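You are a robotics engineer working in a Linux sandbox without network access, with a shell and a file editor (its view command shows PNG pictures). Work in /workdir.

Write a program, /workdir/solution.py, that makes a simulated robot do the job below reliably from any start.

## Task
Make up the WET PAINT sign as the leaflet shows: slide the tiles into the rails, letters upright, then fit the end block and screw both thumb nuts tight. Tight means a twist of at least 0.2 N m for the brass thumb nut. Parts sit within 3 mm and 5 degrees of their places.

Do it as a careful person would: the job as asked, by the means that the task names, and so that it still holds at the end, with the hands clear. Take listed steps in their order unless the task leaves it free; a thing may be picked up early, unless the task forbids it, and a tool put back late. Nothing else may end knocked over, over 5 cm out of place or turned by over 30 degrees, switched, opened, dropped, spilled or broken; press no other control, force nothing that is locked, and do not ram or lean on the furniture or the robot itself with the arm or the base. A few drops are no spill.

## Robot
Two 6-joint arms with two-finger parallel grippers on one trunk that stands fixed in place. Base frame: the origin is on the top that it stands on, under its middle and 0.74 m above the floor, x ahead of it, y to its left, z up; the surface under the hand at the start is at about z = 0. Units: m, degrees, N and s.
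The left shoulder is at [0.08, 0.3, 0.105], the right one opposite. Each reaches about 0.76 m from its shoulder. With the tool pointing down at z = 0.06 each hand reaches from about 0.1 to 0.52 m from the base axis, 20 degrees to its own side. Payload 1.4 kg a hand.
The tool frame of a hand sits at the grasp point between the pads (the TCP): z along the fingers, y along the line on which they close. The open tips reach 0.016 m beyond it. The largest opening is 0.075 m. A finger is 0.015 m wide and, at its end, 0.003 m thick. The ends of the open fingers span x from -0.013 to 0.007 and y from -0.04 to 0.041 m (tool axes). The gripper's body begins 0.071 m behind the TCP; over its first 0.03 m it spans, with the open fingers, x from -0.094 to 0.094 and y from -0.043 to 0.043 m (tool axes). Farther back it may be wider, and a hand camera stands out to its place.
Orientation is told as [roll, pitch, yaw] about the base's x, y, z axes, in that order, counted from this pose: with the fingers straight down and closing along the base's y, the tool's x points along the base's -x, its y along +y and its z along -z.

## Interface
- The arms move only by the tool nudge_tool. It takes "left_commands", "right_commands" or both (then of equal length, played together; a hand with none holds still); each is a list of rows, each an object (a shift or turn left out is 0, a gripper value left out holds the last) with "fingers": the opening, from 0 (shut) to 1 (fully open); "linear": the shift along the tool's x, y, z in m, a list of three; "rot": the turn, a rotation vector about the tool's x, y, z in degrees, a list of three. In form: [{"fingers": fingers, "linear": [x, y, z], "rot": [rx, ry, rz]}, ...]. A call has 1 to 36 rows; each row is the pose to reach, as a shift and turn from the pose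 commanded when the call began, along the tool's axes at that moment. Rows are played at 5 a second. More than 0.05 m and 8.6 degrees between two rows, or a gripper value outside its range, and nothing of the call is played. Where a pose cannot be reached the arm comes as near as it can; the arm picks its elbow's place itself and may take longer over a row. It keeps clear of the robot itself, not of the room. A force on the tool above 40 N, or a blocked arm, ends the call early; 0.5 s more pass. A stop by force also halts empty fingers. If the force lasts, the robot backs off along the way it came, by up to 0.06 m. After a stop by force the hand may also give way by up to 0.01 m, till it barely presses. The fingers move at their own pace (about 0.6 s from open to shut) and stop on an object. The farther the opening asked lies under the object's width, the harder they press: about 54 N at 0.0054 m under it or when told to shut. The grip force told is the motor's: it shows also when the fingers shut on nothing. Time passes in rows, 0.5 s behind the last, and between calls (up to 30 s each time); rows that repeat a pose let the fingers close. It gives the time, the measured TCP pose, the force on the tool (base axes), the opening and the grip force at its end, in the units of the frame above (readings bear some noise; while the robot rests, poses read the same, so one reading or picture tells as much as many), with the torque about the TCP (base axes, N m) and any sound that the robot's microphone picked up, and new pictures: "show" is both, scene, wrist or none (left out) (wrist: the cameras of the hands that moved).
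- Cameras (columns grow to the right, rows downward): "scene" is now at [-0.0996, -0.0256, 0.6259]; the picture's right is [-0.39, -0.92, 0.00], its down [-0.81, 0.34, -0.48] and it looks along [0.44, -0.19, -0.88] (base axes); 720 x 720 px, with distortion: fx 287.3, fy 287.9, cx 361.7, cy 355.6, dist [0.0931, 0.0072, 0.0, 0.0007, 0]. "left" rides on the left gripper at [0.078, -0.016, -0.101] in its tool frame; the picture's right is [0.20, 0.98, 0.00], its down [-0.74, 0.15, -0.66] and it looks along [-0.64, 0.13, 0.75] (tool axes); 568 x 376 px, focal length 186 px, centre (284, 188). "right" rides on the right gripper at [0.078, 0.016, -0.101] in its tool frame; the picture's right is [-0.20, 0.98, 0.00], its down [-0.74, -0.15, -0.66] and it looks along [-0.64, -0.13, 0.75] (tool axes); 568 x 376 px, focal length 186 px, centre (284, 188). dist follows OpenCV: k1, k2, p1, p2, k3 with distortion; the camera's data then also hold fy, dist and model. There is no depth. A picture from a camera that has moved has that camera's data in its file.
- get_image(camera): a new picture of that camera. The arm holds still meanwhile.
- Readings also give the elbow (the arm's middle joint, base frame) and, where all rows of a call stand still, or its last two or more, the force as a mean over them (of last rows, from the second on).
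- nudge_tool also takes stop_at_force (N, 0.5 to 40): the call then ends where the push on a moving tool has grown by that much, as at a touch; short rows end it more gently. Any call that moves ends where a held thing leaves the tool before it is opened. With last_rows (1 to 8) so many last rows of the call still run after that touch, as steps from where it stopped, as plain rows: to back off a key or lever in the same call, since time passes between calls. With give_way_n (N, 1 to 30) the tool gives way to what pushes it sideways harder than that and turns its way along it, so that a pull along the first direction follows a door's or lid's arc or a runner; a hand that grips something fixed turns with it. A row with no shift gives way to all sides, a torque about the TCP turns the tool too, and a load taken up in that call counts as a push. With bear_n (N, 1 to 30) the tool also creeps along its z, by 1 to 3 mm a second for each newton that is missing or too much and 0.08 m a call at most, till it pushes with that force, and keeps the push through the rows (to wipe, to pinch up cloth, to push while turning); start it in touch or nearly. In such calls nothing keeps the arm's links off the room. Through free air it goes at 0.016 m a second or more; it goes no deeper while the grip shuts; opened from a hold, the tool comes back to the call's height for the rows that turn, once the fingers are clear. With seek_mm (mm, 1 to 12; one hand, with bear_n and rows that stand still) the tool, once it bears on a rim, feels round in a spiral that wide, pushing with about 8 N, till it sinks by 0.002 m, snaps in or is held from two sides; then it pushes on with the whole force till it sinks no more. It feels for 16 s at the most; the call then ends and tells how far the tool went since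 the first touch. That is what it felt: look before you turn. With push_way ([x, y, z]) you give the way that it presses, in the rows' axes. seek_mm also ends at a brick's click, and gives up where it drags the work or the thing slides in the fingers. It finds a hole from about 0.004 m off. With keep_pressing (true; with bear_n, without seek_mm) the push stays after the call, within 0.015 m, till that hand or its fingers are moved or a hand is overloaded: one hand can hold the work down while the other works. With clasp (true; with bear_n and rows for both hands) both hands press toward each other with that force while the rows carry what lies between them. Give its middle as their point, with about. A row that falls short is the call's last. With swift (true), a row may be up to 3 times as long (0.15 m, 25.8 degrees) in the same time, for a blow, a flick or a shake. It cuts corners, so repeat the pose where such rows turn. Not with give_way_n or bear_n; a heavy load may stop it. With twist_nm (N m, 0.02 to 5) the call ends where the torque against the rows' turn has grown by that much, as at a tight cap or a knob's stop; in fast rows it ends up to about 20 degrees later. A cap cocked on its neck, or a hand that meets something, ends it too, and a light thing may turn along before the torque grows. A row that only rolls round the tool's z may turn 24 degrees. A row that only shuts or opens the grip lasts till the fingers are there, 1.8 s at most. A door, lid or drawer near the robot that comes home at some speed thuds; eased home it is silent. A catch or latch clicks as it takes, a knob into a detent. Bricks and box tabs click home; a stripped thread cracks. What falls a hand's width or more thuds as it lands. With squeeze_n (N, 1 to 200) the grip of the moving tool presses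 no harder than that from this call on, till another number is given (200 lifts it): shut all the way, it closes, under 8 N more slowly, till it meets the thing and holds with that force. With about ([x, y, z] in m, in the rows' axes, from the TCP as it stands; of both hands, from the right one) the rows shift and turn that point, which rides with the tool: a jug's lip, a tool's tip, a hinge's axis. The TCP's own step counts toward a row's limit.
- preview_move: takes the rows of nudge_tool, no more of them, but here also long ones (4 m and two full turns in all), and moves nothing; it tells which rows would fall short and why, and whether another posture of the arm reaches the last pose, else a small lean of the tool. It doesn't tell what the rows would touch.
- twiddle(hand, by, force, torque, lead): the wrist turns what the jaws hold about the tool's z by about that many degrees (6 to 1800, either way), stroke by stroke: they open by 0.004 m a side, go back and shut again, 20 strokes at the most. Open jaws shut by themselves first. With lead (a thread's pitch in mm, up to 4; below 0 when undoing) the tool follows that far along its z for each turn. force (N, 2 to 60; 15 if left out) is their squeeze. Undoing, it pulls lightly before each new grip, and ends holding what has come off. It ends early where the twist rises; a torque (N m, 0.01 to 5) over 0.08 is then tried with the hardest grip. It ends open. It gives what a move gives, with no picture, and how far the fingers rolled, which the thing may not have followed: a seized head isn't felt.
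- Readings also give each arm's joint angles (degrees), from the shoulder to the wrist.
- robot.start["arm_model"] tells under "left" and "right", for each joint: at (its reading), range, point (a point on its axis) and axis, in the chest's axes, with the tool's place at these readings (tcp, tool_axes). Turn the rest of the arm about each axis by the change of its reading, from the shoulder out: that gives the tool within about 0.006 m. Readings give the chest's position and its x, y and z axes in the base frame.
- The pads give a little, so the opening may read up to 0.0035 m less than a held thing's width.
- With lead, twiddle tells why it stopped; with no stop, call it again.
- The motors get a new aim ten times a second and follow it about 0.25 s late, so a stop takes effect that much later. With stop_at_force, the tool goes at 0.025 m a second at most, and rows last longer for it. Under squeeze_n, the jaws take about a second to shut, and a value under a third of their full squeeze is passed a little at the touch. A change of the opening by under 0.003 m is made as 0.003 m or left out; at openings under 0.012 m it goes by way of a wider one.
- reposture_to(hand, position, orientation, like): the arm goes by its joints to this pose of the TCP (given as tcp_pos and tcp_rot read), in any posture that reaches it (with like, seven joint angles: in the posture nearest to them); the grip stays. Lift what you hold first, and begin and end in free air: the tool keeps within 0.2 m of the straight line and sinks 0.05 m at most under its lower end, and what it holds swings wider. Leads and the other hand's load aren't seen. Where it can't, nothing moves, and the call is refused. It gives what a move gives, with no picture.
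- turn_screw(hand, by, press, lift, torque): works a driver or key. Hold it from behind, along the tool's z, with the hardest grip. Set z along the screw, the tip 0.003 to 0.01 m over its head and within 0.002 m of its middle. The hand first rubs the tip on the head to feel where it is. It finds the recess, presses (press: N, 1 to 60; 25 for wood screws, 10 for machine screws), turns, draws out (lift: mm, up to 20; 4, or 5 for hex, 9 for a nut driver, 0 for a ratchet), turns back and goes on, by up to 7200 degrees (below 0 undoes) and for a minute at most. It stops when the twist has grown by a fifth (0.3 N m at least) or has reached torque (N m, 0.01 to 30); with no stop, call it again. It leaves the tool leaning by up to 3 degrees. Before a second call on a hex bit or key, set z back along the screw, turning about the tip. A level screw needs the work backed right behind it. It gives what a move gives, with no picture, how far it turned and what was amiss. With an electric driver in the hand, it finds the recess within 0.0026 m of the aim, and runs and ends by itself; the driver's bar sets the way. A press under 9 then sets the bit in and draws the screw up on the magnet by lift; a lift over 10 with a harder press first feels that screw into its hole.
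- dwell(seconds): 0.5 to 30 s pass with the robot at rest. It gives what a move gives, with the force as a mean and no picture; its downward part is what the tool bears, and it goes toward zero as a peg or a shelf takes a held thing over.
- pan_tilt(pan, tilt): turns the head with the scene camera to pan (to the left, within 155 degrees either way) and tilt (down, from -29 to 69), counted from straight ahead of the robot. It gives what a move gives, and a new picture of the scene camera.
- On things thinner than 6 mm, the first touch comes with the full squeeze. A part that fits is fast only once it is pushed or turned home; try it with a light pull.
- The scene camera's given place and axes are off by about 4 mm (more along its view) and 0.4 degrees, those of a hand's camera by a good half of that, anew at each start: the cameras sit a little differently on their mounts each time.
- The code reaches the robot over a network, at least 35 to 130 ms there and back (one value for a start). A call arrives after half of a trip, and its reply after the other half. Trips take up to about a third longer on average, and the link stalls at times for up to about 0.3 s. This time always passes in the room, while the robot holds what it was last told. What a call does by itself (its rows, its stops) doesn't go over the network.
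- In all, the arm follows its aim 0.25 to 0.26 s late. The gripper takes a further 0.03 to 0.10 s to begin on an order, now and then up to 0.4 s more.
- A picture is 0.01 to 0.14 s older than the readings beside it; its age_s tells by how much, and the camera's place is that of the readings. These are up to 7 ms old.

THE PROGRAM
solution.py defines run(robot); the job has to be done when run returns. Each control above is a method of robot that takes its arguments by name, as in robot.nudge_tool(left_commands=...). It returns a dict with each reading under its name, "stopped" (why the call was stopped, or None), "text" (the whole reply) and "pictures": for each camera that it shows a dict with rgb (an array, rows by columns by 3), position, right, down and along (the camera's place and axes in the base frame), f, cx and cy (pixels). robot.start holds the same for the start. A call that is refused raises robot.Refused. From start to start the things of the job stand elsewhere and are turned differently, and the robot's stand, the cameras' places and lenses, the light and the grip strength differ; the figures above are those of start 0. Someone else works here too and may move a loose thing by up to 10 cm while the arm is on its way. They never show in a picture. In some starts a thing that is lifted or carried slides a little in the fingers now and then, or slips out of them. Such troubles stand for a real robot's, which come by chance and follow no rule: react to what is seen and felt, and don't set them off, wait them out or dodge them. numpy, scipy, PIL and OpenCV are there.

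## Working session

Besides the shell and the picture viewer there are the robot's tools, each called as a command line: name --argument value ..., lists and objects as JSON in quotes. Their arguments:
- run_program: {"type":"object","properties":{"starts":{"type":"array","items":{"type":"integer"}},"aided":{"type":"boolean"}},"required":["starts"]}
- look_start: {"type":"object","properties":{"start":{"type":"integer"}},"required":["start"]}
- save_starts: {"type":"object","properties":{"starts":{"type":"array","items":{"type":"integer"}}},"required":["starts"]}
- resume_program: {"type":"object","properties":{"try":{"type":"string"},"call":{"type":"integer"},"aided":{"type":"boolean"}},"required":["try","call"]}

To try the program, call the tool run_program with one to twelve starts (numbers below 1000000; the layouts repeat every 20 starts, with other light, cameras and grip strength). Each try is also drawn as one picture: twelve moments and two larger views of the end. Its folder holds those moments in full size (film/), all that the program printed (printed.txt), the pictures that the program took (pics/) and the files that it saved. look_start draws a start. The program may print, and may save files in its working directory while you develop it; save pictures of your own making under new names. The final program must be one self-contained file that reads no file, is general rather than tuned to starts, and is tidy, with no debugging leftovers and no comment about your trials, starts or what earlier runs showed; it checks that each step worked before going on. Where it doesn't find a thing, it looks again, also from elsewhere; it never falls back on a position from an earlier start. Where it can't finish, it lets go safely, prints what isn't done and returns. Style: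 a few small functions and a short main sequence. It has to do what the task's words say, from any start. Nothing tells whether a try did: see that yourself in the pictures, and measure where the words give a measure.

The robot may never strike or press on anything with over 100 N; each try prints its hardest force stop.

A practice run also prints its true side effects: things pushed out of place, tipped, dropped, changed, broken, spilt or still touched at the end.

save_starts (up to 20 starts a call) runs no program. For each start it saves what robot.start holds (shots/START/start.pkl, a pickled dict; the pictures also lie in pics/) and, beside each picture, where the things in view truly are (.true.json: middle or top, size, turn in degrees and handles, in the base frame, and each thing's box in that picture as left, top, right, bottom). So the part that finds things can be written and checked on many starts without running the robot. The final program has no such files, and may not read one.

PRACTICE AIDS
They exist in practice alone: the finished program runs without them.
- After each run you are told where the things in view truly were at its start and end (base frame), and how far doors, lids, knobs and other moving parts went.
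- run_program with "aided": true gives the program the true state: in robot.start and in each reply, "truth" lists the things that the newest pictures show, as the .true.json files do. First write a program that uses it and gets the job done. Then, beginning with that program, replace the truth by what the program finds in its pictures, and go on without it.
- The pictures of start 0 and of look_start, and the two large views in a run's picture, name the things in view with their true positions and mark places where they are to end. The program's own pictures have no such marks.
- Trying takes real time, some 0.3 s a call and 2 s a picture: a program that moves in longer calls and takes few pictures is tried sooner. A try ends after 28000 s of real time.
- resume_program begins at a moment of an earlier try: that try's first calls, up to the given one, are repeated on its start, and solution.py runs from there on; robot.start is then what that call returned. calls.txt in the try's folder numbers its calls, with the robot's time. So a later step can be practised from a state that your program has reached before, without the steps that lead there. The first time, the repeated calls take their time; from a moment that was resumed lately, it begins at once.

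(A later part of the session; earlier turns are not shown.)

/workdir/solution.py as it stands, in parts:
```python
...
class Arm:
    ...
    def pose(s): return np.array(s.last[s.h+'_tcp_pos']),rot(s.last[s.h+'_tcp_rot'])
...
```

View /workdir/tmp/v.png

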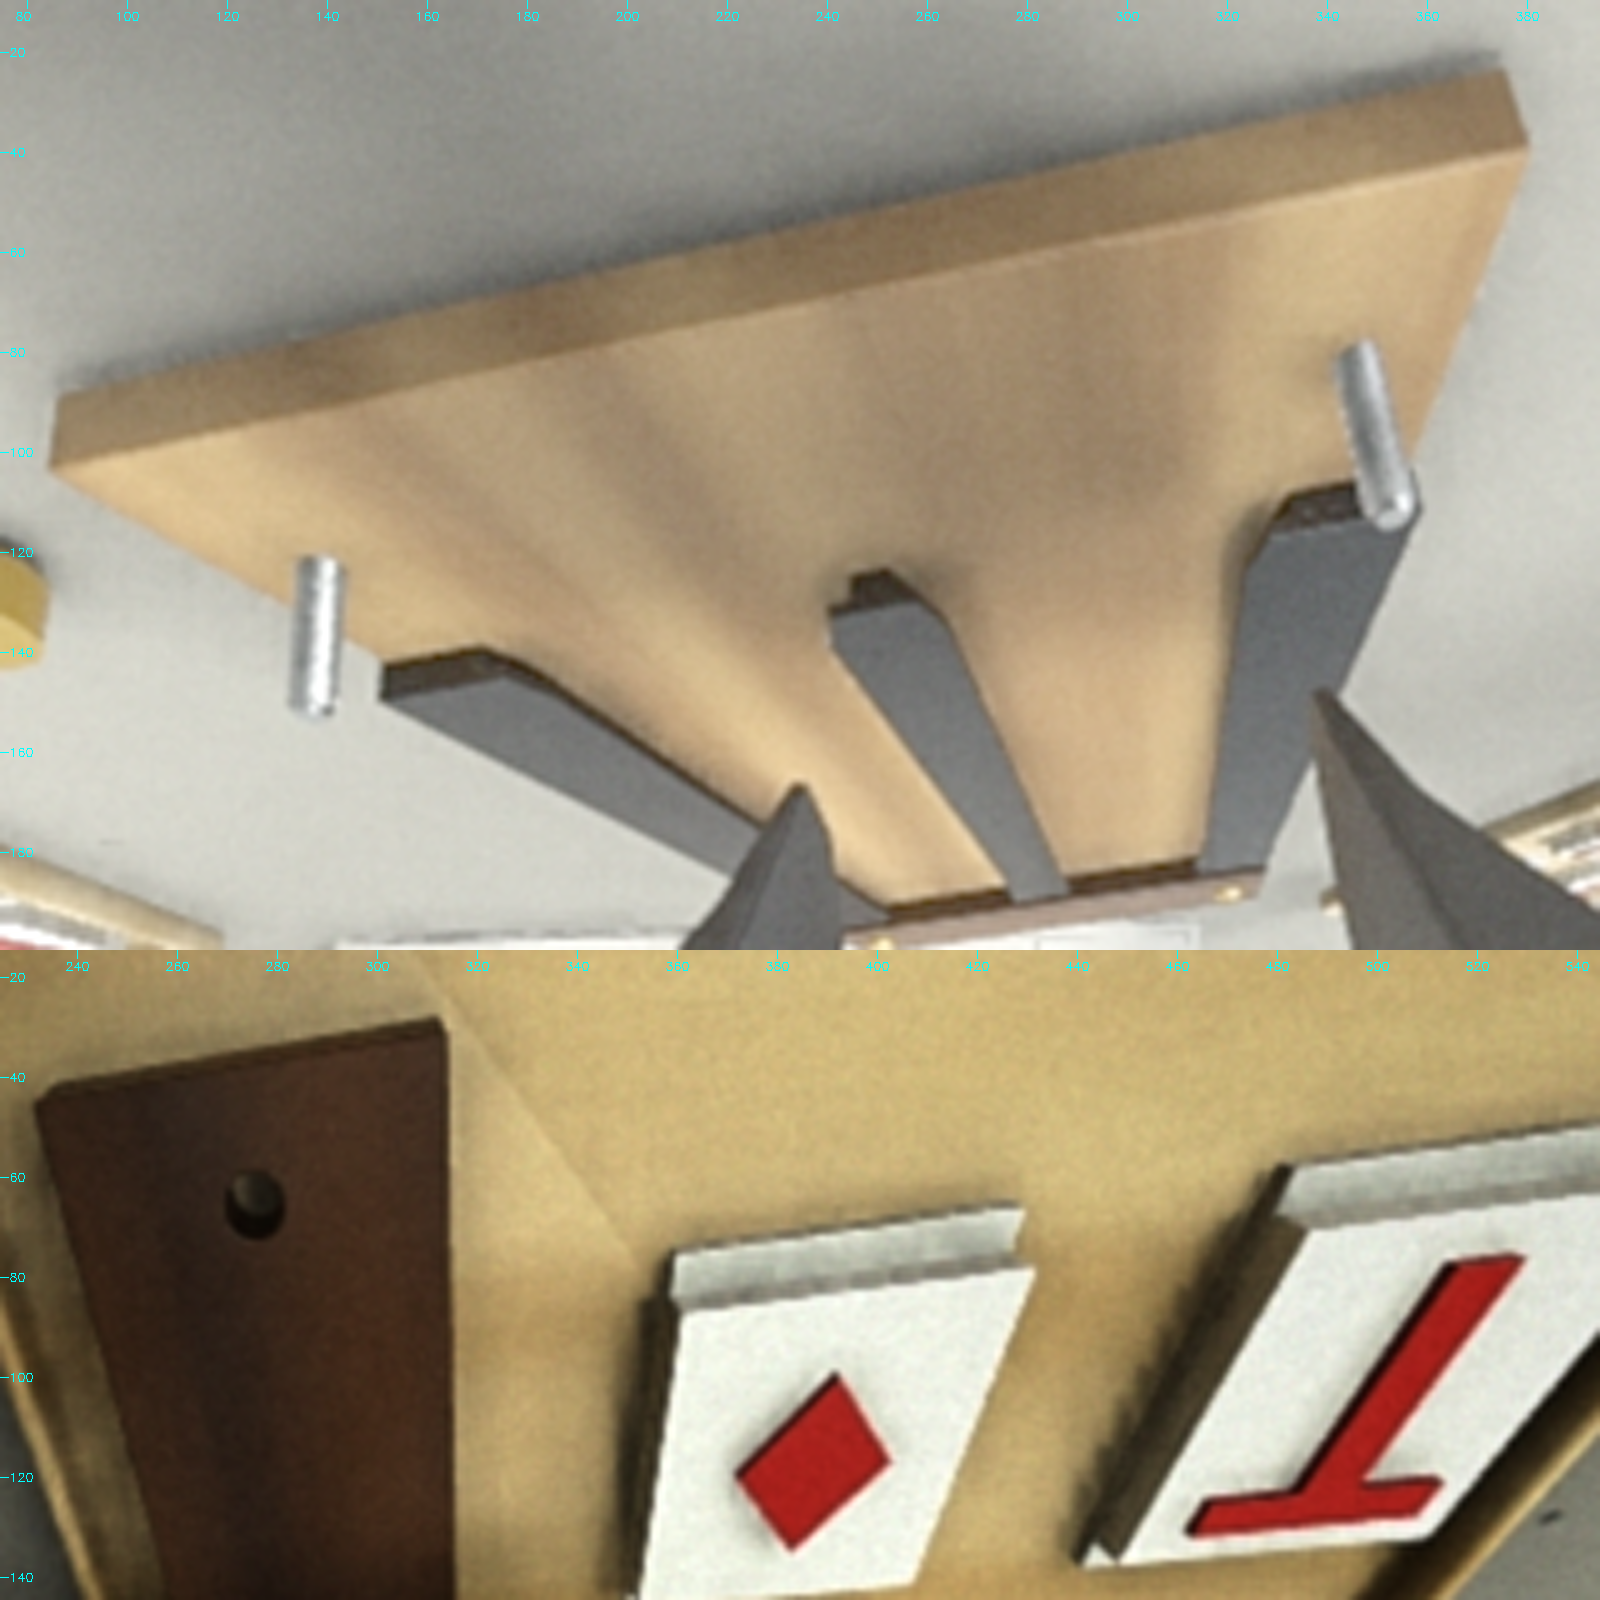

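```bash
cd /workdir; cat > tmp/pnp.py <<'E'
import pickle, cv2, numpy as np
from scipy.optimize import least_squares
from scipy.spatial.transform import Rotation as Ro
np.set_printoptions(precision=4,suppress=True,linewidth=200)
L=pickle.load(open('runs/003_start3/log.pkl','rb'))
p=L[6][1]['pictures']['right']
Rc=np.array([p['right'],p['down'],p['along']]).T; c=p['position']
Rb=Ro.from_euler('z',-148,degrees=True).as_matrix(); tb=np.array([0.3,0.074,0])
Rc=Rb.T@Rc; c=Rb.T@(c-tb)
px=lambda X,Y:np.array([75+X/5,10+Y/5])
def proj(P,v):
    R=Ro.from_rotvec(v[:3]).as_matrix()@Rc; q=(np.array(P)-c-v[3:6])@R
    return q[:2]/q[2]*185.9+[284,188]
def res(v):
    t,sx,sy,rx,rz,bx,bz=v[6:]
    o=[((.161,.088,t),px(50,468)),((.161,-.088,t),px(1529,148)),((.161,.088,0),px(58,397)),((.161,-.088,0),px(1505,70)),
       ((sx,sy,t),px(320,563)),((sx,-sy,t),px(1357,350)),((sx,sy,.038),px(312,708)),((sx,-sy,.038),px(1390,510)),
       ((rx,.088,t),px(383,662)),((rx,.088,rz),px(381,697)),((rx,-.088,rz),px(1420,512)),((bx,-.088,bz),px(1262,868)),((-.161,-.088,bz),px(1254,897))]
    return np.concatenate([proj(P,v)-u for P,u in o])
r=least_squares(res,[0]*6+[.012,.136,.075,.11,.019,-.112,.024])
print(np.degrees(r.x[:3]),r.x[3:],r.fun.round(1))
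v=r.x
def back(u,ax,val):
    R=Ro.from_rotvec(v[:3]).as_matrix()@Rc; d=R@np.r_[(u-[284,188])/185.9,1]; o=c+v[3:6]
    return o+d*(val-o[ax])/d[ax]
t,sx,sy,rx,rz,bx,bz=v[6:]
for n,X,Y in [('L top end',497,672),('M top endL',832,617),('M top endR',912,598),('R top end',1272,538)]: print(n,back(px(X,Y),0,rx))
for n,X,Y in [('L bot end',485,647),('M botL',853,575),('M botR',885,570),('M lipL',828,607),('R bot',1290,494)]: print(n,back(px(X,Y),0,rx))
for n,X,Y in [('M chamf L',832,648),('M chamf R',948,628),('R chamf',1243,578),('M far L',1013,903),('M far R',1071,894),('R far',1198,875),('L mid',740,822)]: print(n,back(px(X,Y),2,rz))
E
python3 tmp/pnp.py
cat > tmp/sil.py <<'E'
import pickle, cv2, numpy as np
ims=[]
for h in ['left','right']:
    a=[pickle.load(open(f'shots/{i}/start.pkl','rb'))['pictures'][h]['rgb'].mean(2) for i in (0,3,16)]
    ims.append(np.dstack([np.clip(x/np.median(x[330:370,260:320])*50,0,255) for x in a])[130:376,110:460].astype(np.uint8))
cv2.imwrite('tmp/v.png',cv2.resize(np.hstack(ims),None,fx=2,fy=2))
E
python3 tmp/sil.py
```

```text
[-0.8537  5.0821  2.6182] [ 0.0062 -0.0168  0.0014  0.0125  0.1385  0.0734  0.1106  0.0197 -0.1133  0.0194] [ 0.1  0.7  0.5  0.8  1.1 -2.  -0.6 -1.   0.1 -1.5 -1.3 -0.4 -0.6  1.9  0.8  1.2 -0.   0.3 -0.   0.9 -0.2 -0.8  0.3  0.1 -0.4 -0.1]
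L top end [0.1106 0.0666 0.0182]
M top endL [0.1106 0.0073 0.0196]
M top endR [ 0.1106 -0.0063  0.0189]
R top end [ 0.1106 -0.065   0.0202]
L bot end [0.1106 0.0689 0.013 ]
M botL [0.1106 0.0032 0.0126]
M botR [ 0.1106 -0.0023  0.0128]
M lipL [0.1106 0.0079 0.0177]
R bot [ 0.1106 -0.0692  0.0129]
M chamf L [0.1013 0.0106 0.0197]
M chamf R [ 0.1009 -0.0101  0.0197]
R chamf [ 0.0997 -0.0614  0.0197]
M far L [-0.1041  0.0101  0.0197]
M far R [-0.1043 -0.0127  0.0197]
R far [-0.1058 -0.062   0.0197]
L mid [0.0274 0.0611 0.0197]
```

View /workdir/tmp/v.png

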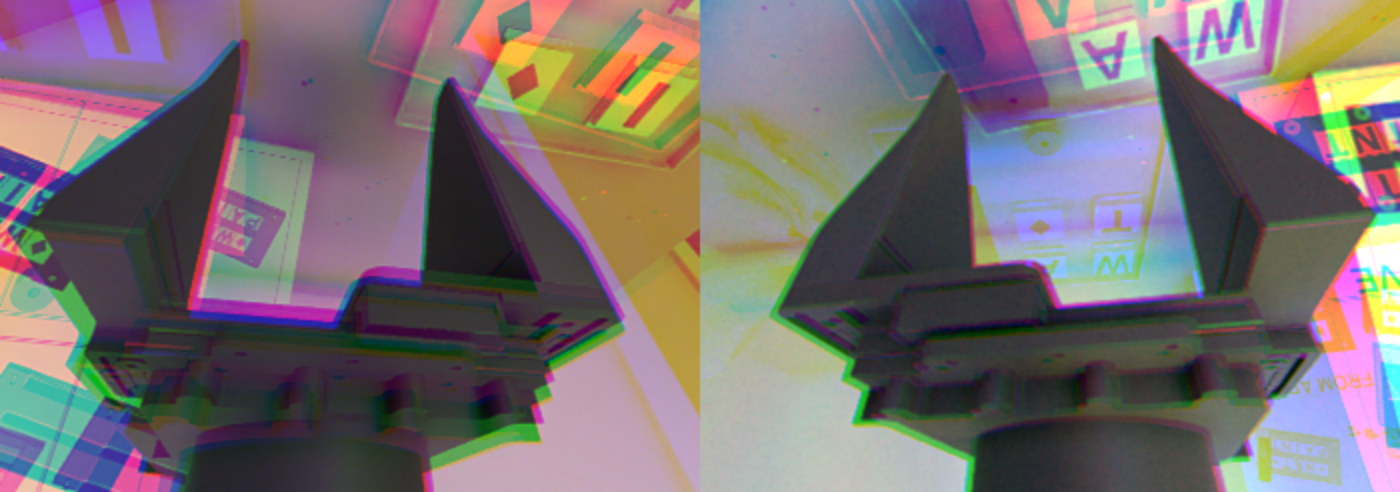

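```bash
cd /workdir; mkdir -p dev; cat > dev/vis.py <<'E'
import cv2
import numpy as np
from scipy.spatial import ConvexHull
from scipy.spatial.transform import Rotation

MM = 0.001
TABLE, WOOD, RAIL, BROWN, FACE, FLANK, RED, TRAY, BRASS, STEEL, HOLE, HAND = range(12)
COLOURS = np.array([(165, 165, 160), (195, 145, 85), (50, 52, 56), (80, 50, 35), (235, 235, 232), (165, 165, 160),
                    (185, 35, 40), (220, 190, 125), (200, 150, 40), (170, 170, 175), (30, 22, 16), (45, 45, 45)], float)


def frame(pos=(0, 0, 0), yaw=0.0):
    T = np.eye(4)
    T[:3, :3] = Rotation.from_euler("z", yaw, degrees=True).as_matrix()
    T[:3, 3] = pos
    return T

inv = np.linalg.inv

def apply(T, points):
    return np.asarray(points) @ T[:3, :3].T + T[:3, 3]

def yaw_of(T):
    return np.degrees(np.arctan2(T[1, 0], T[0, 0]))

def nudged(T, twist):
    out = T.copy()
    out[:3, :3] = Rotation.from_rotvec(twist[3:]).as_matrix() @ T[:3, :3]
    out[:3, 3] += twist[:3]
    return out

def twist_between(A, B):
    return np.r_[B[:3, 3] - A[:3, 3], Rotation.from_matrix(B[:3, :3] @ A[:3, :3].T).as_rotvec()]

def box(x0, x1, y0, y1):
    return [(x0, y0), (x1, y0), (x1, y1), (x0, y1)]

def disc(x, y, r, n=16):
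    a = np.arange(n) * 2 * np.pi / n
    return np.c_[x + r * np.cos(a), y + r * np.sin(a)]

def hull_planes(points):
    eq = ConvexHull(points).equations
    return eq[np.unique(eq.round(5), axis=0, return_index=True)[1]]

class Shape:
    def __init__(self, prisms, step=3.0, counts=None):
        self.solids, points, tangents, self.counts = [], [], [], []
        it = iter(counts) if counts else None
        for outline, z0, z1, top, side in prisms:
            low = np.c_[outline, np.full(len(outline), z0)] * MM
            high = np.c_[outline, np.full(len(outline), z1)] * MM
            self.solids.append((hull_planes(np.vstack([low, high])), top, side))
            edges = list(zip(high, np.roll(high, 1, 0)))
            if z1 - z0 > 0.5:
                edges += list(zip(low, np.roll(low, 1, 0)))
            if z1 - z0 > 3:
                edges += list(zip(low, high))
            for a, b in edges:
                length = np.linalg.norm(b - a)
                n = next(it) if it else max(1, int(length / MM / step))
                self.counts.append(n)
                points += [a + (b - a) * (k + 0.5) / n for k in range(n)]
                tangents += [(b - a) / length] * n
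        self.points, self.tangents = np.array(points), np.array(tangents)

def features(rgb):
    g = np.log(np.asarray(rgb, np.float32) + 25)
    return np.stack([0.5 * g.mean(-1), g[..., 0] - g[..., 1], g[..., 1] - g[..., 2]], -1)

class View:
    def __init__(self, pic, solids=()):
        self.rgb = pic["rgb"].astype(np.float32)
        self.feat = features(cv2.GaussianBlur(self.rgb, (0, 0), 0.6))
        self.pose = np.eye(4)
        self.pose[:3] = np.array([pic["right"], pic["down"], pic["along"], pic["position"]]).T
        self.pose[:3, :3] = Rotation.from_matrix(self.pose[:3, :3]).as_matrix()
        self.f = np.array([pic["f"], pic.get("fy", pic["f"])])
        self.centre = np.array([pic["cx"], pic["cy"]]) - 0.5
        self.dist = pic.get("dist", np.zeros(5))
        self.solids = list(solids)

    def project(self, points):
        q = apply(inv(self.pose), points)
        xy = q[..., :2] / np.maximum(q[..., 2:], 1e-3)
        x, y, r2 = xy[..., 0], xy[..., 1], np.minimum((xy ** 2).sum(-1), 9)
        k1, k2, p1, p2, k3 = self.dist
        xy = xy * (1 + r2 * (k1 + r2 * (k2 + r2 * k3)))[..., None]
        xy += np.stack([2 * p1 * x * y + p2 * (r2 + 2 * x * x), p1 * (r2 + 2 * y * y) + 2 * p2 * x * y], -1)
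        return xy * self.f + self.centre

    def inside(self, px, margin=3):
        h, w = self.rgb.shape[:2]
        return (px[..., 0] > margin) & (px[..., 0] < w - 1 - margin) & (px[..., 1] > margin) & (px[..., 1] < h - 1 - margin)

    def cast(self, targets, bodies):
        """Material and relative depth met by the rays from the camera through the targets."""
        depth = np.full(len(targets), np.inf)
        stuff = np.full(len(targets), TABLE)
        for T, solids in bodies + [(self.pose, self.solids)]:
            origin = apply(inv(T), self.pose[:3, 3])
            rays = (targets - self.pose[:3, 3]) @ T[:3, :3]
            for planes, top, side in solids:
                slope = rays @ planes[:, :3].T
                t = -(planes[:, :3] @ origin + planes[:, 3]) / np.where(slope == 0, 1e-12, slope)
                enter = np.where(slope < 0, t, -np.inf)
                near = enter.max(1)
                hit = (near < np.where(slope >= 0, t, np.inf).min(1)) & (near > 0) & (near < depth)
                depth[hit] = near[hit]
                stuff[hit] = np.where(planes[enter[hit].argmax(1), 2] > 0.9, top, side)
        return stuff, depth

    def contour(self, thing, others):
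        """Indices of the visible outline points of a thing, and the change of colour expected across them."""
        points = apply(thing.pose, thing.shape.points)
        index = np.flatnonzero(self.inside(self.project(points)))
        points, rays = points[index], points[index] - self.pose[:3, 3]
        across = np.cross(rays, thing.shape.tangents[index] @ thing.pose[:3, :3].T)
        reach = np.linalg.norm(rays, axis=1, keepdims=True)
        sine = np.linalg.norm(across, axis=1, keepdims=True) / reach
        across /= np.maximum(sine, 1e-6) * self.f[0]
        bodies = [(t.pose, t.shape.solids) for t in others]
        stuff, depth = self.cast(np.vstack([points + k * across for k in (-1.3, -0.15, 0.15, 1.3)]), bodies)
        stuff, depth = stuff.reshape(4, -1), depth.reshape(4, -1)
        good = (stuff[0] == stuff[1]) & (stuff[2] == stuff[3]) & (stuff[1] != stuff[2]) & (sine[:, 0] > 0.25)
        good &= (stuff != HAND).all(0) & (abs(depth[1:3].min(0) - 1) * reach[:, 0] < 0.6 * MM)
        change = features(COLOURS[stuff[3]]) - features(COLOURS[stuff[0]])
        good &= np.linalg.norm(change, axis=1) > 0.1
        return index[good], change[good], stuff[:, good]

    def normals(self, thing, index):
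        points = apply(thing.pose, thing.shape.points[index])
        tangents = thing.shape.tangents[index] @ thing.pose[:3, :3].T
        px = self.project(points)
        d = self.project(points + 1e-5 * tangents) - px
        n = np.c_[-d[:, 1], d[:, 0]] / np.linalg.norm(d, axis=1, keepdims=True)
        return points, px, n

    def sample(self, image, px):
        px = px.astype(np.float32)
        return cv2.remap(image, px[..., 0], px[..., 1], cv2.INTER_LINEAR, borderMode=cv2.BORDER_REPLICATE)

    def search(self, px, n, change, reach):
        """Offset along each normal of the best matching edge, and its strength."""
        s = np.arange(-reach - 2, reach + 2.01, 0.5)
        grid = px[:, None] + s[None, :, None] * n[:, None]
        t = np.c_[n[:, 1], -n[:, 0]][:, None] * 0.8
        feat = sum(self.sample(self.feat, grid + k * t) for k in (-1, 0, 1)) / 3
        rgb = sum(self.sample(self.rgb, grid + k * t) for k in (-1, 0, 1)) / 3
        size = np.linalg.norm(change, axis=1)
        d = feat[:, 4:] - feat[:, :-4]
        along = np.einsum("nsc,nc->ns", d, change / size[:, None])
        score = along * np.maximum(along, 0) / (np.linalg.norm(d, axis=2) + 1e-6) / size[:, None]
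        s = s[2:-2]
        best = (np.minimum(score, 0.6 + 0.3 * score) * np.exp(-0.4 * (s / reach) ** 2))[:, 2:-2].argmax(1) + 2
        rows = np.arange(len(px))
        d = rgb[:, 3:-1] - rgb[:, 1:-3]
        slope = np.einsum("nsc,nc->ns", d, d[rows, best])
        k = np.clip(best + slope[rows[:, None], best[:, None] + np.arange(-2, 3)].argmax(1) - 2, 1, len(s) - 2)
        a, b, c = (slope[rows, k + j] for j in (-1, 0, 1))
        offset = s[k] + 0.5 * np.clip(0.5 * (a - c) / np.minimum(a - 2 * b + c, -1e-6), -1, 1)
        return offset, score[rows, best]

class Thing:
    def __init__(self, shape, pose, name=""):
        self.shape, self.pose, self.name = shape, pose, name

def fit(view, things, sigmas, cam_sigma, reaches=(8, 5, 3, 2, 2), others=None):
    """Moves the camera and the things till their outlines lie on the picture's edges."""
    others = others or things
    movers = [view] + things
    start = [m.pose.copy() for m in movers]
    prior = 1 / np.concatenate([cam_sigma] + list(sigmas)) ** 2
    for reach in reaches:
        found = []
        for thing in things:
            index, change, _ = view.contour(thing, others)
            if len(index) == 0:
                found.append(None); continue
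            _, px, n = view.normals(thing, index)
            offset, strength = view.search(px, n, change, reach)
            found.append((index, px + offset[:, None] * n, n, strength))
        for scale in (reach / 2, reach / 4, max(reach / 6, 0.4)):
            H = np.diag(prior)
            g = prior * np.concatenate([twist_between(m.pose, T) for m, T in zip(movers, start)])
            support = []
            for k, (thing, f) in enumerate(zip(things, found)):
                if f is None:
                    support.append((0, 0, 0)); continue
                index, target, n, strength = f
                points = apply(thing.pose, thing.shape.points[index])
                px = view.project(points)
                r = ((target - px) * n).sum(1)
                grad = np.stack([((view.project(points + 1e-6 * e) - px) * n).sum(1) for e in np.eye(3)], 1) / 1e-6
                J = np.zeros((len(r), len(prior)))
                J[:, :6] = -np.c_[grad, np.cross(points - view.pose[:3, 3], grad)]
                J[:, 6 * k + 6:6 * k + 12] = np.c_[grad, np.cross(points - thing.pose[:3, 3], grad)]
                w = np.clip(strength / 0.3, 0, 1) ** 2 / (1 + (r / scale) ** 2) ** 2 / max(scale, 0.7) ** 2
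                H += J.T @ (J * w[:, None])
                g += J.T @ (w * r)
                ok = (abs(r) < 1) & (strength > 0.15)
                support.append((len(r), ok.mean(), np.sqrt(np.mean(r[ok] ** 2)) if ok.any() else 9))
            step = np.linalg.solve(H, g)
            for k, m in enumerate(movers):
                m.pose = nudged(m.pose, step[6 * k:6 * k + 6])
    return support, found, H

def coarse(view, things, others=None, span=36, rolls=(-6, -3, 0, 3, 6)):
    """Turns the camera so that the outlines fall near the picture's edges."""
    others = others or things
    blurred = cv2.GaussianBlur(view.feat, (0, 0), 2.0)
    grads = np.dstack([cv2.Sobel(blurred, -1, 1, 0, scale=0.7), cv2.Sobel(blurred, -1, 0, 1, scale=0.7)])
    data = []
    for thing in things:
        index, change, _ = view.contour(thing, others)
        if len(index):
            points, _, n = view.normals(thing, index)
            data.append(np.c_[points, (n[:, :, None] * (change / (change ** 2).sum(1, keepdims=True))[:, None]).reshape(-1, 6)])
    data = np.vstack(data)
    data = data[::len(data) // 250 + 1]
    base, best = view.pose, (-np.inf, None)
    angles = np.arange(-span, span + 1, 3) / view.f[0]
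    h, w = view.rgb.shape[:2]
    for roll in rolls:
        tw = np.array([(a, b, np.radians(roll)) for a in angles for b in angles])
        Rs = base[:3, :3] @ Rotation.from_rotvec(tw).as_matrix()
        q = np.einsum("nk,rkj->rnj", data[:, :3] - base[:3, 3], Rs)
        px = q[..., :2] / q[..., 2:] * view.f + view.centre
        u = np.clip(px.round().astype(int), 0, [w - 1, h - 1])
        score = (np.clip(np.einsum("rnc,nc->rn", grads[u[..., 1], u[..., 0]], data[:, 3:]), -0.2, 0.6) * view.inside(px)).mean(1)
        if score.max() > best[0]:
            best = (score.max(), Rs[score.argmax()])
    view.pose = base.copy()
    view.pose[:3, :3] = best[1]
    return best[0]

DOWN = np.diag([-1.0, 1, -1])
def tool_pose(reply, hand):
    T = frame(reply[hand + "_tcp_pos"])
    T[:3, :3] = Rotation.from_euler("xyz", reply[hand + "_tcp_rot"], degrees=True).as_matrix() @ DOWN
    return T

def hand_solids(cam_from_tool, opening):
    g = opening / 2 / MM
    parts = [[(x, y, z) for x in (-45, 40) for y in (-55, 55) for z in (-68, -170)]]
    for s in (-1, 1):
        parts.append([(x, s * (g + y), 17.5) for x in (-8, 8) for y in (-1.5, 4)] + [(x, s * (g + y), -70) for x in (-30, 30) for y in (-1.5, 24)])
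    return [(hull_planes(apply(cam_from_tool, np.array(p) * MM)), HAND, HAND) for p in parts]

def wrist_view(reply, hand):
    v = View(reply["pictures"][hand])
    v.mount = inv(tool_pose(reply, hand)) @ v.pose
    v.solids = hand_solids(inv(v.mount), reply[hand + "_grip_width"])
    return v
E
cat > dev/geom.py <<'E'
from vis import *
G=dict(t=12,sx=138,sy=74,sr=3,rx=111,rz=19.5,lz=17.3,bx=-111,bz=24,m=10.5,o=61.5,mw=6.5,ow=65.5,cl=10,cw=4,ro=88,
       tw=22,tf=29,tb=25,fz=4.5,tz=13,gz=14,ew=24.5,hy=74,hr=4,hx=0,nr=13.5,nz=14,nb=6,nh=3,nbr=7)
def board(g,counts=None):
    P=[(box(-161,161,-88,88),0,g['t'],WOOD,WOOD),(box(-161,g['bx'],-88,88),g['t'],g['bz'],BROWN,BROWN)]
    x0,x1,x2,c=g['bx'],g['rx']-g['cl'],g['rx'],g['cw']
    for m,o,z0,z1 in ((g['mw'],g['ow'],g['t'],g['lz']),(g['m'],g['o'],g['lz'],g['rz'])):
        P.append(([(x0,-m),(x1,-m),(x2,c-m),(x2,m-c),(x1,m),(x0,m)],z0,z1,RAIL,RAIL))
        for s in (-1,1): P.append(([(x0,s*o),(x1,s*o),(x2,s*(o+c)),(x2,s*g['ro']),(x0,s*g['ro'])],z0,z1,RAIL,RAIL))
    for s in (-1,1): P.append((disc(g['sx'],s*g['sy'],g['sr'],12),g['t'],38,STEEL,STEEL))
    return Shape(P,4,counts)
def blank(g,counts=None,extra=()):
    return Shape([(box(-g['tw'],g['tw'],-g['tf'],g['tf']),0,g['fz'],FLANK,FLANK),(box(-g['tw'],g['tw'],-g['tb'],g['tb']),g['fz'],g['tz'],FACE,FLANK)]+list(extra),2.5,counts)
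def block(g,counts=None):
    return Shape([(box(-g['ew'],g['ew'],-88,88),0,12,BROWN,BROWN)]+[(disc(g['hx'],s*g['hy'],g['hr'],12),12,12.05,HOLE,HOLE) for s in (-1,1)],3,counts)
def nut(g,counts=None):
    return Shape([(disc(0,0,g['nbr'],16),0,g['nb'],BRASS,BRASS),(disc(0,0,g['nr'],32),g['nb'],g['nz'],BRASS,BRASS),(disc(0,0,g['nh'],12),g['nz'],g['nz']+.05,HOLE,HOLE)],3,counts)
def tray(g,counts=None):
    return Shape([(box(-115,115,-140,140),0,4,TRAY,TRAY)],6,counts)
def overlay(view,things,found=None,sc=3,others=None):
    im=cv2.resize(view.rgb[:,:,::-1].astype(np.uint8),None,fx=sc,fy=sc,interpolation=cv2.INTER_CUBIC)
    for k,t in enumerate(things):
        idx,ch,_=view.contour(t,others or things)
        if not len(idx): continue
        _,px,n=view.normals(t,idx)
        off,st=view.search(px,n,ch,2)
        for p,o,s in zip(px,off,st):
            cv2.circle(im,tuple(int(v) for v in ((p+.5)*sc-.5).round()),1,(0,255,0) if abs(o)<1 and s>.15 else (255,0,255),-1)
    return im
E
cat > dev/t1.py <<'E'
from geom import *
import pickle,time
np.set_printoptions(precision=2,suppress=True,linewidth=200)
L=pickle.load(open('../runs/003_start3/log.pkl','rb'))
B=board(G); ims=[]
for i in [0,1,2,3,4,5,6,7,12]:
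    h,r=L[i]; v=wrist_view(r,h); T0=v.pose.copy()
    b=Thing(B,frame((.3,.074,0),-148))
    t=time.time(); sc=coarse(v,[b]); t1=time.time()
    sup,found,H=fit(v,[b],[np.full(6,1e-6)],np.r_[[.02]*3,[.1]*3])
    d=twist_between(T0@inv(v.mount),v.pose@inv(v.mount))
    print(i,round(sc,2),np.array(sup),d[:3]*1000,np.degrees(d[3:]),r[h+'_joint angles'],round(t1-t,2),round(time.time()-t1,2))
    im=overlay(v,[b],sc=2)
    for pl,_,_ in v.solids[:0]: pass
    if i in (2,4):
        uu,vv=np.meshgrid(np.arange(568),np.arange(376)); P=apply(v.pose,np.dstack([(uu-283.5)/185.9,(vv-187.5)/185.9,uu*0+1]).reshape(-1,3))
        m=(v.cast(P,[])[0]==HAND).reshape(376,568).astype(np.uint8)
        cv2.drawContours(im,[c*2 for c in cv2.findContours(m,0,1)[0]],-1,(0,0,255))
        ims.append(im[:,:1000])
cv2.imwrite('../tmp/v.png',np.vstack(ims))
E
cd dev; python3 t1.py
```

```text
0 0.41 [[301.     0.92   0.3 ]] [-8.75 22.36 -1.41] [ 4.36 -4.4   3.07] [62.9, 22.1, 0.0, 72.1, 85.7, 89.9, 31.0] 0.12 0.11
1 0.43 [[162.     0.93   0.28]] [-8.7  21.04 -1.88] [ 4.4  -4.55  3.17] [63.1, 22.1, 0.0, 87.0, 71.5, 89.9, 31.2] 0.09 0.11
2 0.4 [[127.     0.91   0.29]] [-8.9  19.87 -0.89] [ 4.61 -4.12  3.51] [63.1, 22.8, 0.0, 94.5, 62.5, 90.1, 31.1] 0.09 0.12
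3 0.28 [[199.     0.88   0.31]] [-9.25 25.51 -1.95] [ 4.88 -4.19  2.91] [68.6, 23.7, 0.0, 90.8, 65.6, 90.2, -11.7] 0.09 0.12
4 0.16 [[251.     0.93   0.33]] [-13.91  29.62  -0.6 ] [ 4.65 -4.04  3.05] [72.5, 20.9, 0.0, 94.9, 64.6, 89.9, -47.4] 0.11 0.09
5 0.34 [[239.     0.93   0.24]] [-11.87  29.63  -8.15] [ 4.81 -3.54  3.32] [70.3, 34.7, 0.0, 70.1, 87.8, 91.1, -18.9] 0.09 0.11
6 0.27 [[238.     0.57   0.26]] [-5.34 24.21 10.91] [ 3.51 -4.49  2.01] [70.7, 2.4, 0.0, 118.8, 34.3, 108.2, 34.7] 0.08 0.11
7 0.41 [[175.     0.81   0.21]] [0.16 8.81 2.24] [ 1.19 -6.89  3.33] [28.0, 10.7, 0.0, 93.9, 75.1, 90.1, 27.8] 0.09 0.07
12 0.41 [[162.     0.65   0.24]] [-0.72 12.61  0.15] [ 2.56 -6.62  2.91] [39.7, 11.4, 0.0, 109.1, 59.6, 90.0, 19.7] 0.08 0.1
```

View /workdir/tmp/v.png

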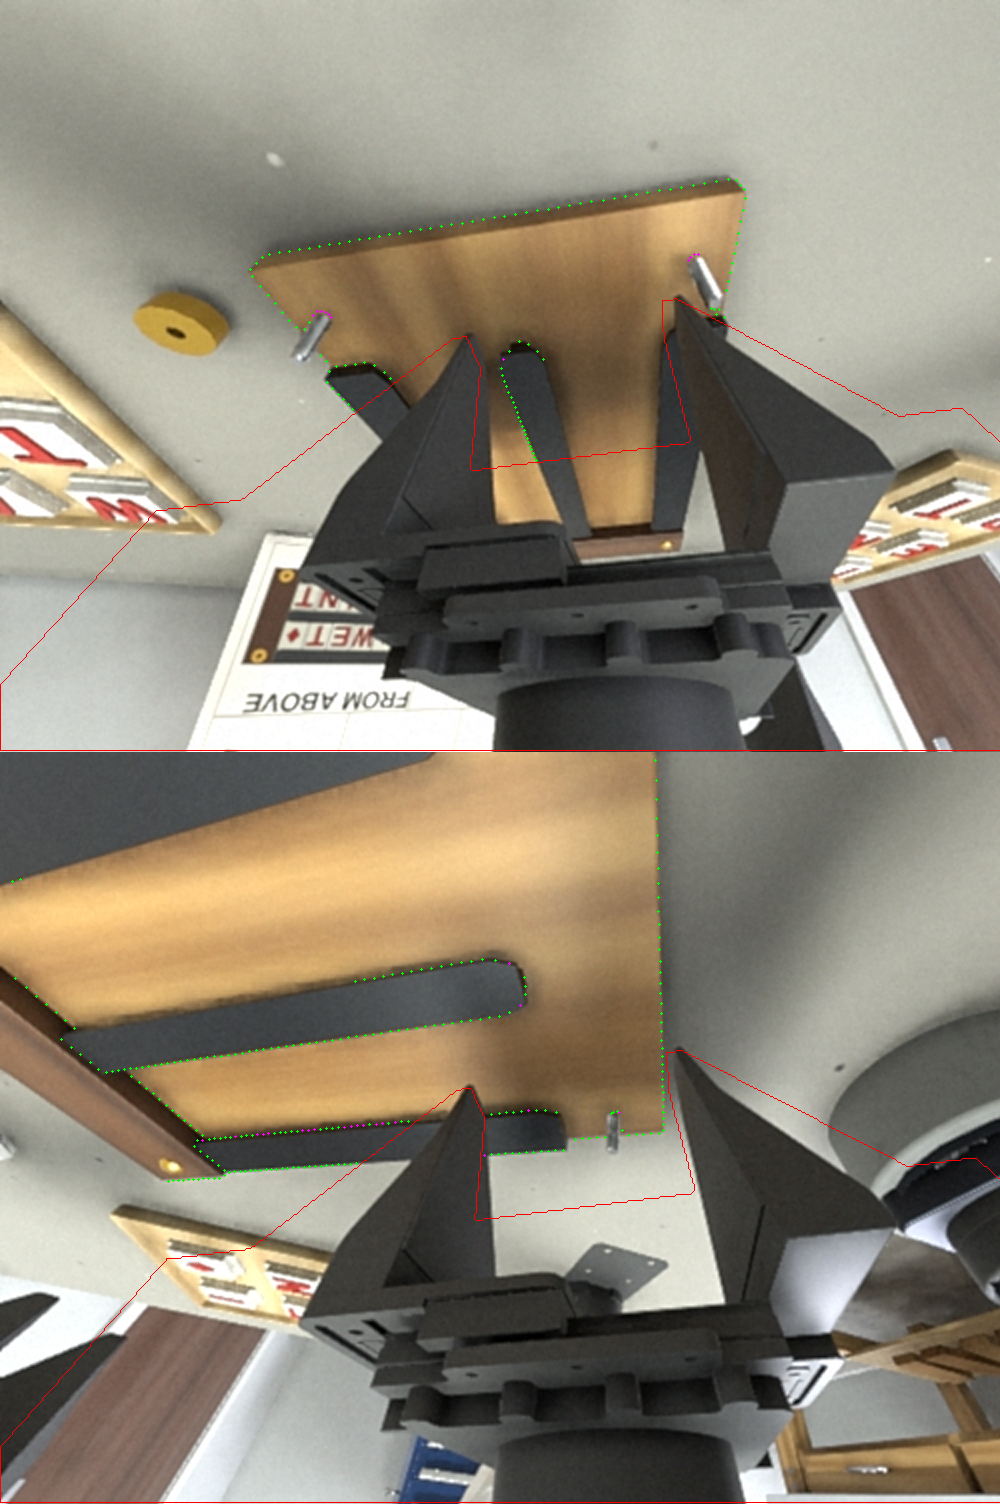

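```bash
cd /workdir; cat > dev/kin.py <<'E'
from vis import *
USED=[0,1,3,4,5,6]
class Chain:
    def __init__(self,start,hand):
        m=start["arm_model"][hand]
        chest=np.array(start["chest position"])
        self.at=np.radians(m["at"])[USED]
        self.limits=np.radians(m["range"])[USED]
        self.points=np.array(m["point"])[USED]+chest
        self.axes=np.array(m["axis"])[USED]; self.axes/=np.linalg.norm(self.axes,axis=1,keepdims=True)
        self.tool=frame(np.array(m["tcp"])+chest)
        self.tool[:3,:3]=Rotation.from_matrix(np.array(m["tool_axes"]).T).as_matrix()
    def forward(self,q):
        T=np.eye(4); pts=[]; axs=[]
        for p,a,R in zip(self.points,self.axes,Rotation.from_rotvec(self.axes*(q-self.at)[:,None]).as_matrix()):
            pts.append(apply(T,p)); axs.append(T[:3,:3]@a)
            S=np.eye(4); S[:3,:3]=R; S[:3,3]=p-R@p
            T=T@S
        T=T@self.tool
        axs=np.array(axs); self.pts=np.array(pts); self.axs=axs
        return T,np.vstack([np.cross(axs,T[:3,3]-self.pts).T,axs.T])
    def inverse(self,T,q):
        q=np.array(q,float)
        for _ in range(40):
            F,J=self.forward(q); e=twist_between(F,T)
            if abs(e).max()<1e-7: break
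            d=np.linalg.solve(J.T@J+1e-6*np.eye(6),J.T@e)
            q+=d*min(1,0.5/abs(d).max())
        return q
def joints(reply,hand): return np.radians(reply[hand+"_joint angles"])[USED]
E
cat > solution.py <<'E'
import numpy as np, pickle
from scipy.spatial.transform import Rotation as Ro
np.set_printoptions(precision=4,suppress=True,linewidth=200)
R0=np.diag([-1.,1,-1])
LOG=[]; MOV=[]
def rot(rpy): return Ro.from_euler('xyz',rpy,degrees=True).as_matrix()@R0
class Arm:
    def __init__(s,robot,h):
        s.r=robot; s.h=h; s.last=robot.start; s.base=np.array([.06,.3 if h=='left' else -.3])
    def reset(s,p,rpy):
        s.last=s.r.reposture_to(hand=s.h,position=list(p),orientation=list(rpy)); s.p=np.array(p); s.R=rot(rpy)
        s.note()
    def note(s): MOV.append((s.h,s.p.copy(),s.R.copy(),{k:v for k,v in s.last.items() if k not in('pictures','truth')}))
    def go(s,p,R,show=None,fingers=None,hold=1,**kw):
        p0,Rc=s.p,s.R
        d=Rc.T@(np.array(p)-p0); w=Ro.from_matrix(Rc.T@R).as_rotvec(degrees=True)
        n=int(max(1,np.ceil(np.linalg.norm(d)/0.03),np.ceil(np.linalg.norm(w)/8)))
        rows=[dict(linear=list(d*k/n),rot=list(w*k/n)) for k in list(range(1,n+1))+[n]*hold]
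        if fingers is not None:
            for r in rows: r['fingers']=fingers
        if show: kw['show']=show
        s.last=s.r.nudge_tool(**{s.h+'_commands':rows},**kw)
        s.p=np.array(p); s.R=R; s.note()
        if show: LOG.append((s.h,s.last))
        return s.last
def run(robot):
    rng=np.random.default_rng(1)
    T=robot.start['truth']
    LOG.append(('scene',robot.start))
    for h,sg in (('left',1),('right',-1)):
        A=Arm(robot,h)
        A.reset([0.33,0.3*sg,0.14],[0,0,0])
        pts=[]
        for x in T:
            c=np.array(x['centre'])
            if 'board' in x['name']:
                a=np.radians(x['yaw']); u=np.array([np.cos(a),np.sin(a),0])
                pts+=[c+u*k for k in (-.1,-.05,0,0.05,.1,.13,.13,.13)]
            elif 'tile' in x['name'] and 'tray' not in x['name'] or 'nut' in x['name'] or x['name']=='end block': pts+=[c,c]
        pts=[p for p in pts if .17<np.linalg.norm(p[:2]-A.base)<.47 and np.linalg.norm(p[:2])>.2]
        roll=0
        for p in pts:
            p=p.copy(); p[2]=rng.uniform(.07,.12)
            az=np.degrees(np.arctan2(*(p[:2]-A.base)[::-1])); roll=np.clip(roll+rng.uniform(-90,90),-90,90)
            R=rot([rng.uniform(-4,4),rng.uniform(-4,4),az+roll])
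            p-=R[:,0]*0.03
            if np.linalg.norm(p[:2]-A.base)>.49 or p[0]>.46: p+=R[:,0]*0.03
            A.go(p,R,show='wrist')
        A.go([0.36,0.3*sg,0.1],rot([0,0,0]))
        for ax in range(3):
            for st in [1]*7+[-1]*7:
                A.go(A.p+np.eye(3)[ax]*st*0.001,A.R,hold=0)
        A.go([0.06+0.15,0.3*sg+0.2*sg,0.16],rot([0,0,50*sg]))
    r=robot.pan_tilt(pan=0,tilt=65); LOG.append(('scene',r))
    pickle.dump(LOG,open('log.pkl','wb')); pickle.dump(MOV,open('mov.pkl','wb'))
E
```

```text
(no output)
```

run_program --starts '[10,13]' --aided true

```text
start 10: the program ran to its end; ended at 141 s after 127 calls; force stops 0; side effects: none; picture: runs/004_start10/film.png
truly, at the start (base frame, m): railed sign board middle [0.261, 0.027, 0.019], turned -21.0 degrees; diamond tile middle [0.424, 0.315, 0.011], turned -87.0 degrees; letter w tile middle [0.429, -0.275, 0.011], turned -90.0 degrees; letter e tile middle [0.333, 0.4, 0.011], turned -87.0 degrees; letter t tile middle [0.252, 0.305, 0.011], turned -87.0 degrees; diamond tile middle [0.343, -0.35, 0.011], turned -90.0 degrees; letter p tile middle [0.247, 0.395, 0.011], turned -87.0 degrees; letter a tile middle [0.429, -0.35, 0.011], turned -90.0 degrees; letter i tile middle [0.419, 0.405, 0.011], turned -87.0 degrees; letter n tile middle [0.338, 0.31, 0.011], turned -87.0 degrees; letter t tile middle [0.343, -0.275, 0.011], turned -90.0 degrees; end block middle [0.372, -0.427, 0.01], turned -90.0 degrees; brass thumb nut middle [0.152, -0.161, 0.007], turned -83.0 degrees; brass thumb nut middle [0.189, -0.243, 0.007], turned 166.0 degrees; tile tray middle [0.335, 0.355, 0.007], turned -87.0 degrees; end block tray middle [0.343, -0.353, 0.007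], turned -90.0 degrees
truly, at the end (base frame, m): railed sign board middle [0.261, 0.027, 0.019], turned -21.0 degrees; diamond tile middle [0.423, 0.315, 0.011], turned -87.0 degrees; letter w tile middle [0.429, -0.275, 0.011], turned -90.0 degrees; letter e tile middle [0.332, 0.4, 0.011], turned -87.0 degrees; letter t tile middle [0.252, 0.305, 0.011], turned -87.0 degrees; diamond tile middle [0.343, -0.35, 0.011], turned -90.0 degrees; letter p tile middle [0.226, 0.421, 0.011], turned -81.0 degrees; letter a tile middle [0.429, -0.35, 0.011], turned -90.0 degrees; letter i tile middle [0.418, 0.405, 0.011], turned -87.0 degrees; letter n tile middle [0.338, 0.31, 0.011], turned -87.0 degrees; letter t tile middle [0.343, -0.275, 0.011], turned -90.0 degrees; end block middle [0.372, -0.427, 0.01], turned -90.0 degrees; brass thumb nut middle [0.152, -0.161, 0.007], turned -83.0 degrees; brass thumb nut middle [0.189, -0.243, 0.007], turned 166.0 degrees; orange t-shirt middle [0.297, -0.64, 0.035], its own corners (two of the hem, then the upper outer ends) [[0.216, -0.635, 0.002], [0.292, -0.617, 0.001], [0.313, -0.738, 0.001], [0.236, -0.567, 0.003]], the middle of its top edge [0.389, -0.693, 0.002], 17% lying open; end block tray middle [0.343, -0.353, 0.007], turned -90.0 degrees

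start 13: the program ran to its end; ended at 139 s after 125 calls; force stops 0; side effects: none; picture: runs/004_start13/film.png
truly, at the start (base frame, m): railed sign board middle [0.352, -0.094, 0.019], turned -88.0 degrees; diamond tile middle [0.452, 0.188, 0.011], turned -92.0 degrees; letter w tile middle [0.449, -0.359, 0.011], turned -98.0 degrees; letter e tile middle [0.369, 0.281, 0.011], turned -92.0 degrees; letter t tile middle [0.28, 0.194, 0.011], turned -92.0 degrees; diamond tile middle [0.353, -0.421, 0.011], turned -98.0 degrees; letter p tile middle [0.283, 0.284, 0.011], turned -92.0 degrees; letter a tile middle [0.439, -0.433, 0.011], turned -98.0 degrees; letter i tile middle [0.455, 0.278, 0.011], turned -92.0 degrees; letter n tile middle [0.366, 0.191, 0.011], turned -92.0 degrees; letter t tile middle [0.364, -0.347, 0.011], turned -98.0 degrees; end block middle [0.372, -0.502, 0.01], turned -98.0 degrees; brass thumb nut middle [0.191, -0.237, 0.007], turned 44.0 degrees; brass thumb nut middle [0.264, -0.411, 0.011], turned 82.0 degrees; tile tray middle [0.368, 0.236, 0.007], turned -92.0 degrees; end block tray middle [0.353, -0.424, 0.007], turned -98.0 degrees
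truly, at the end (base frame, m): railed sign board middle [0.352, -0.094, 0.019], turned -88.0 degrees; diamond tile middle [0.452, 0.188, 0.011], turned -92.0 degrees; letter w tile middle [0.449, -0.359, 0.011], turned -98.0 degrees; letter e tile middle [0.369, 0.281, 0.011], turned -92.0 degrees; letter t tile middle [0.28, 0.194, 0.011], turned -92.0 degrees; diamond tile middle [0.353, -0.421, 0.011], turned -98.0 degrees; letter p tile middle [0.283, 0.284, 0.011], turned -92.0 degrees; letter a tile middle [0.439, -0.433, 0.011], turned -98.0 degrees; letter i tile middle [0.455, 0.278, 0.011], turned -92.0 degrees; letter n tile middle [0.366, 0.191, 0.011], turned -92.0 degrees; letter t tile middle [0.364, -0.347, 0.011], turned -98.0 degrees; end block middle [0.372, -0.502, 0.01], turned -98.0 degrees; brass thumb nut middle [0.191, -0.237, 0.007], turned 44.0 degrees; brass thumb nut middle [0.264, -0.411, 0.011], turned 82.0 degrees; end block tray middle [0.353, -0.424, 0.007], turned -98.0 degrees; orange t-shirt middle [0.297, -0.74, 0.035], its own corners (two of the hem, then the upper outer ends) [[0.216, -0.735, 0.002], [0.292, -0.717, 0.001], [0.313, -0.838, 0.001], [0.236, -0.667, 0.003]], the middle of its top edge [0.389, -0.793, 0.002], 17% lying open
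```

```bash
ls /workdir/runs
```

```text
002_start1
003_start3
004_start10
004_start13
```

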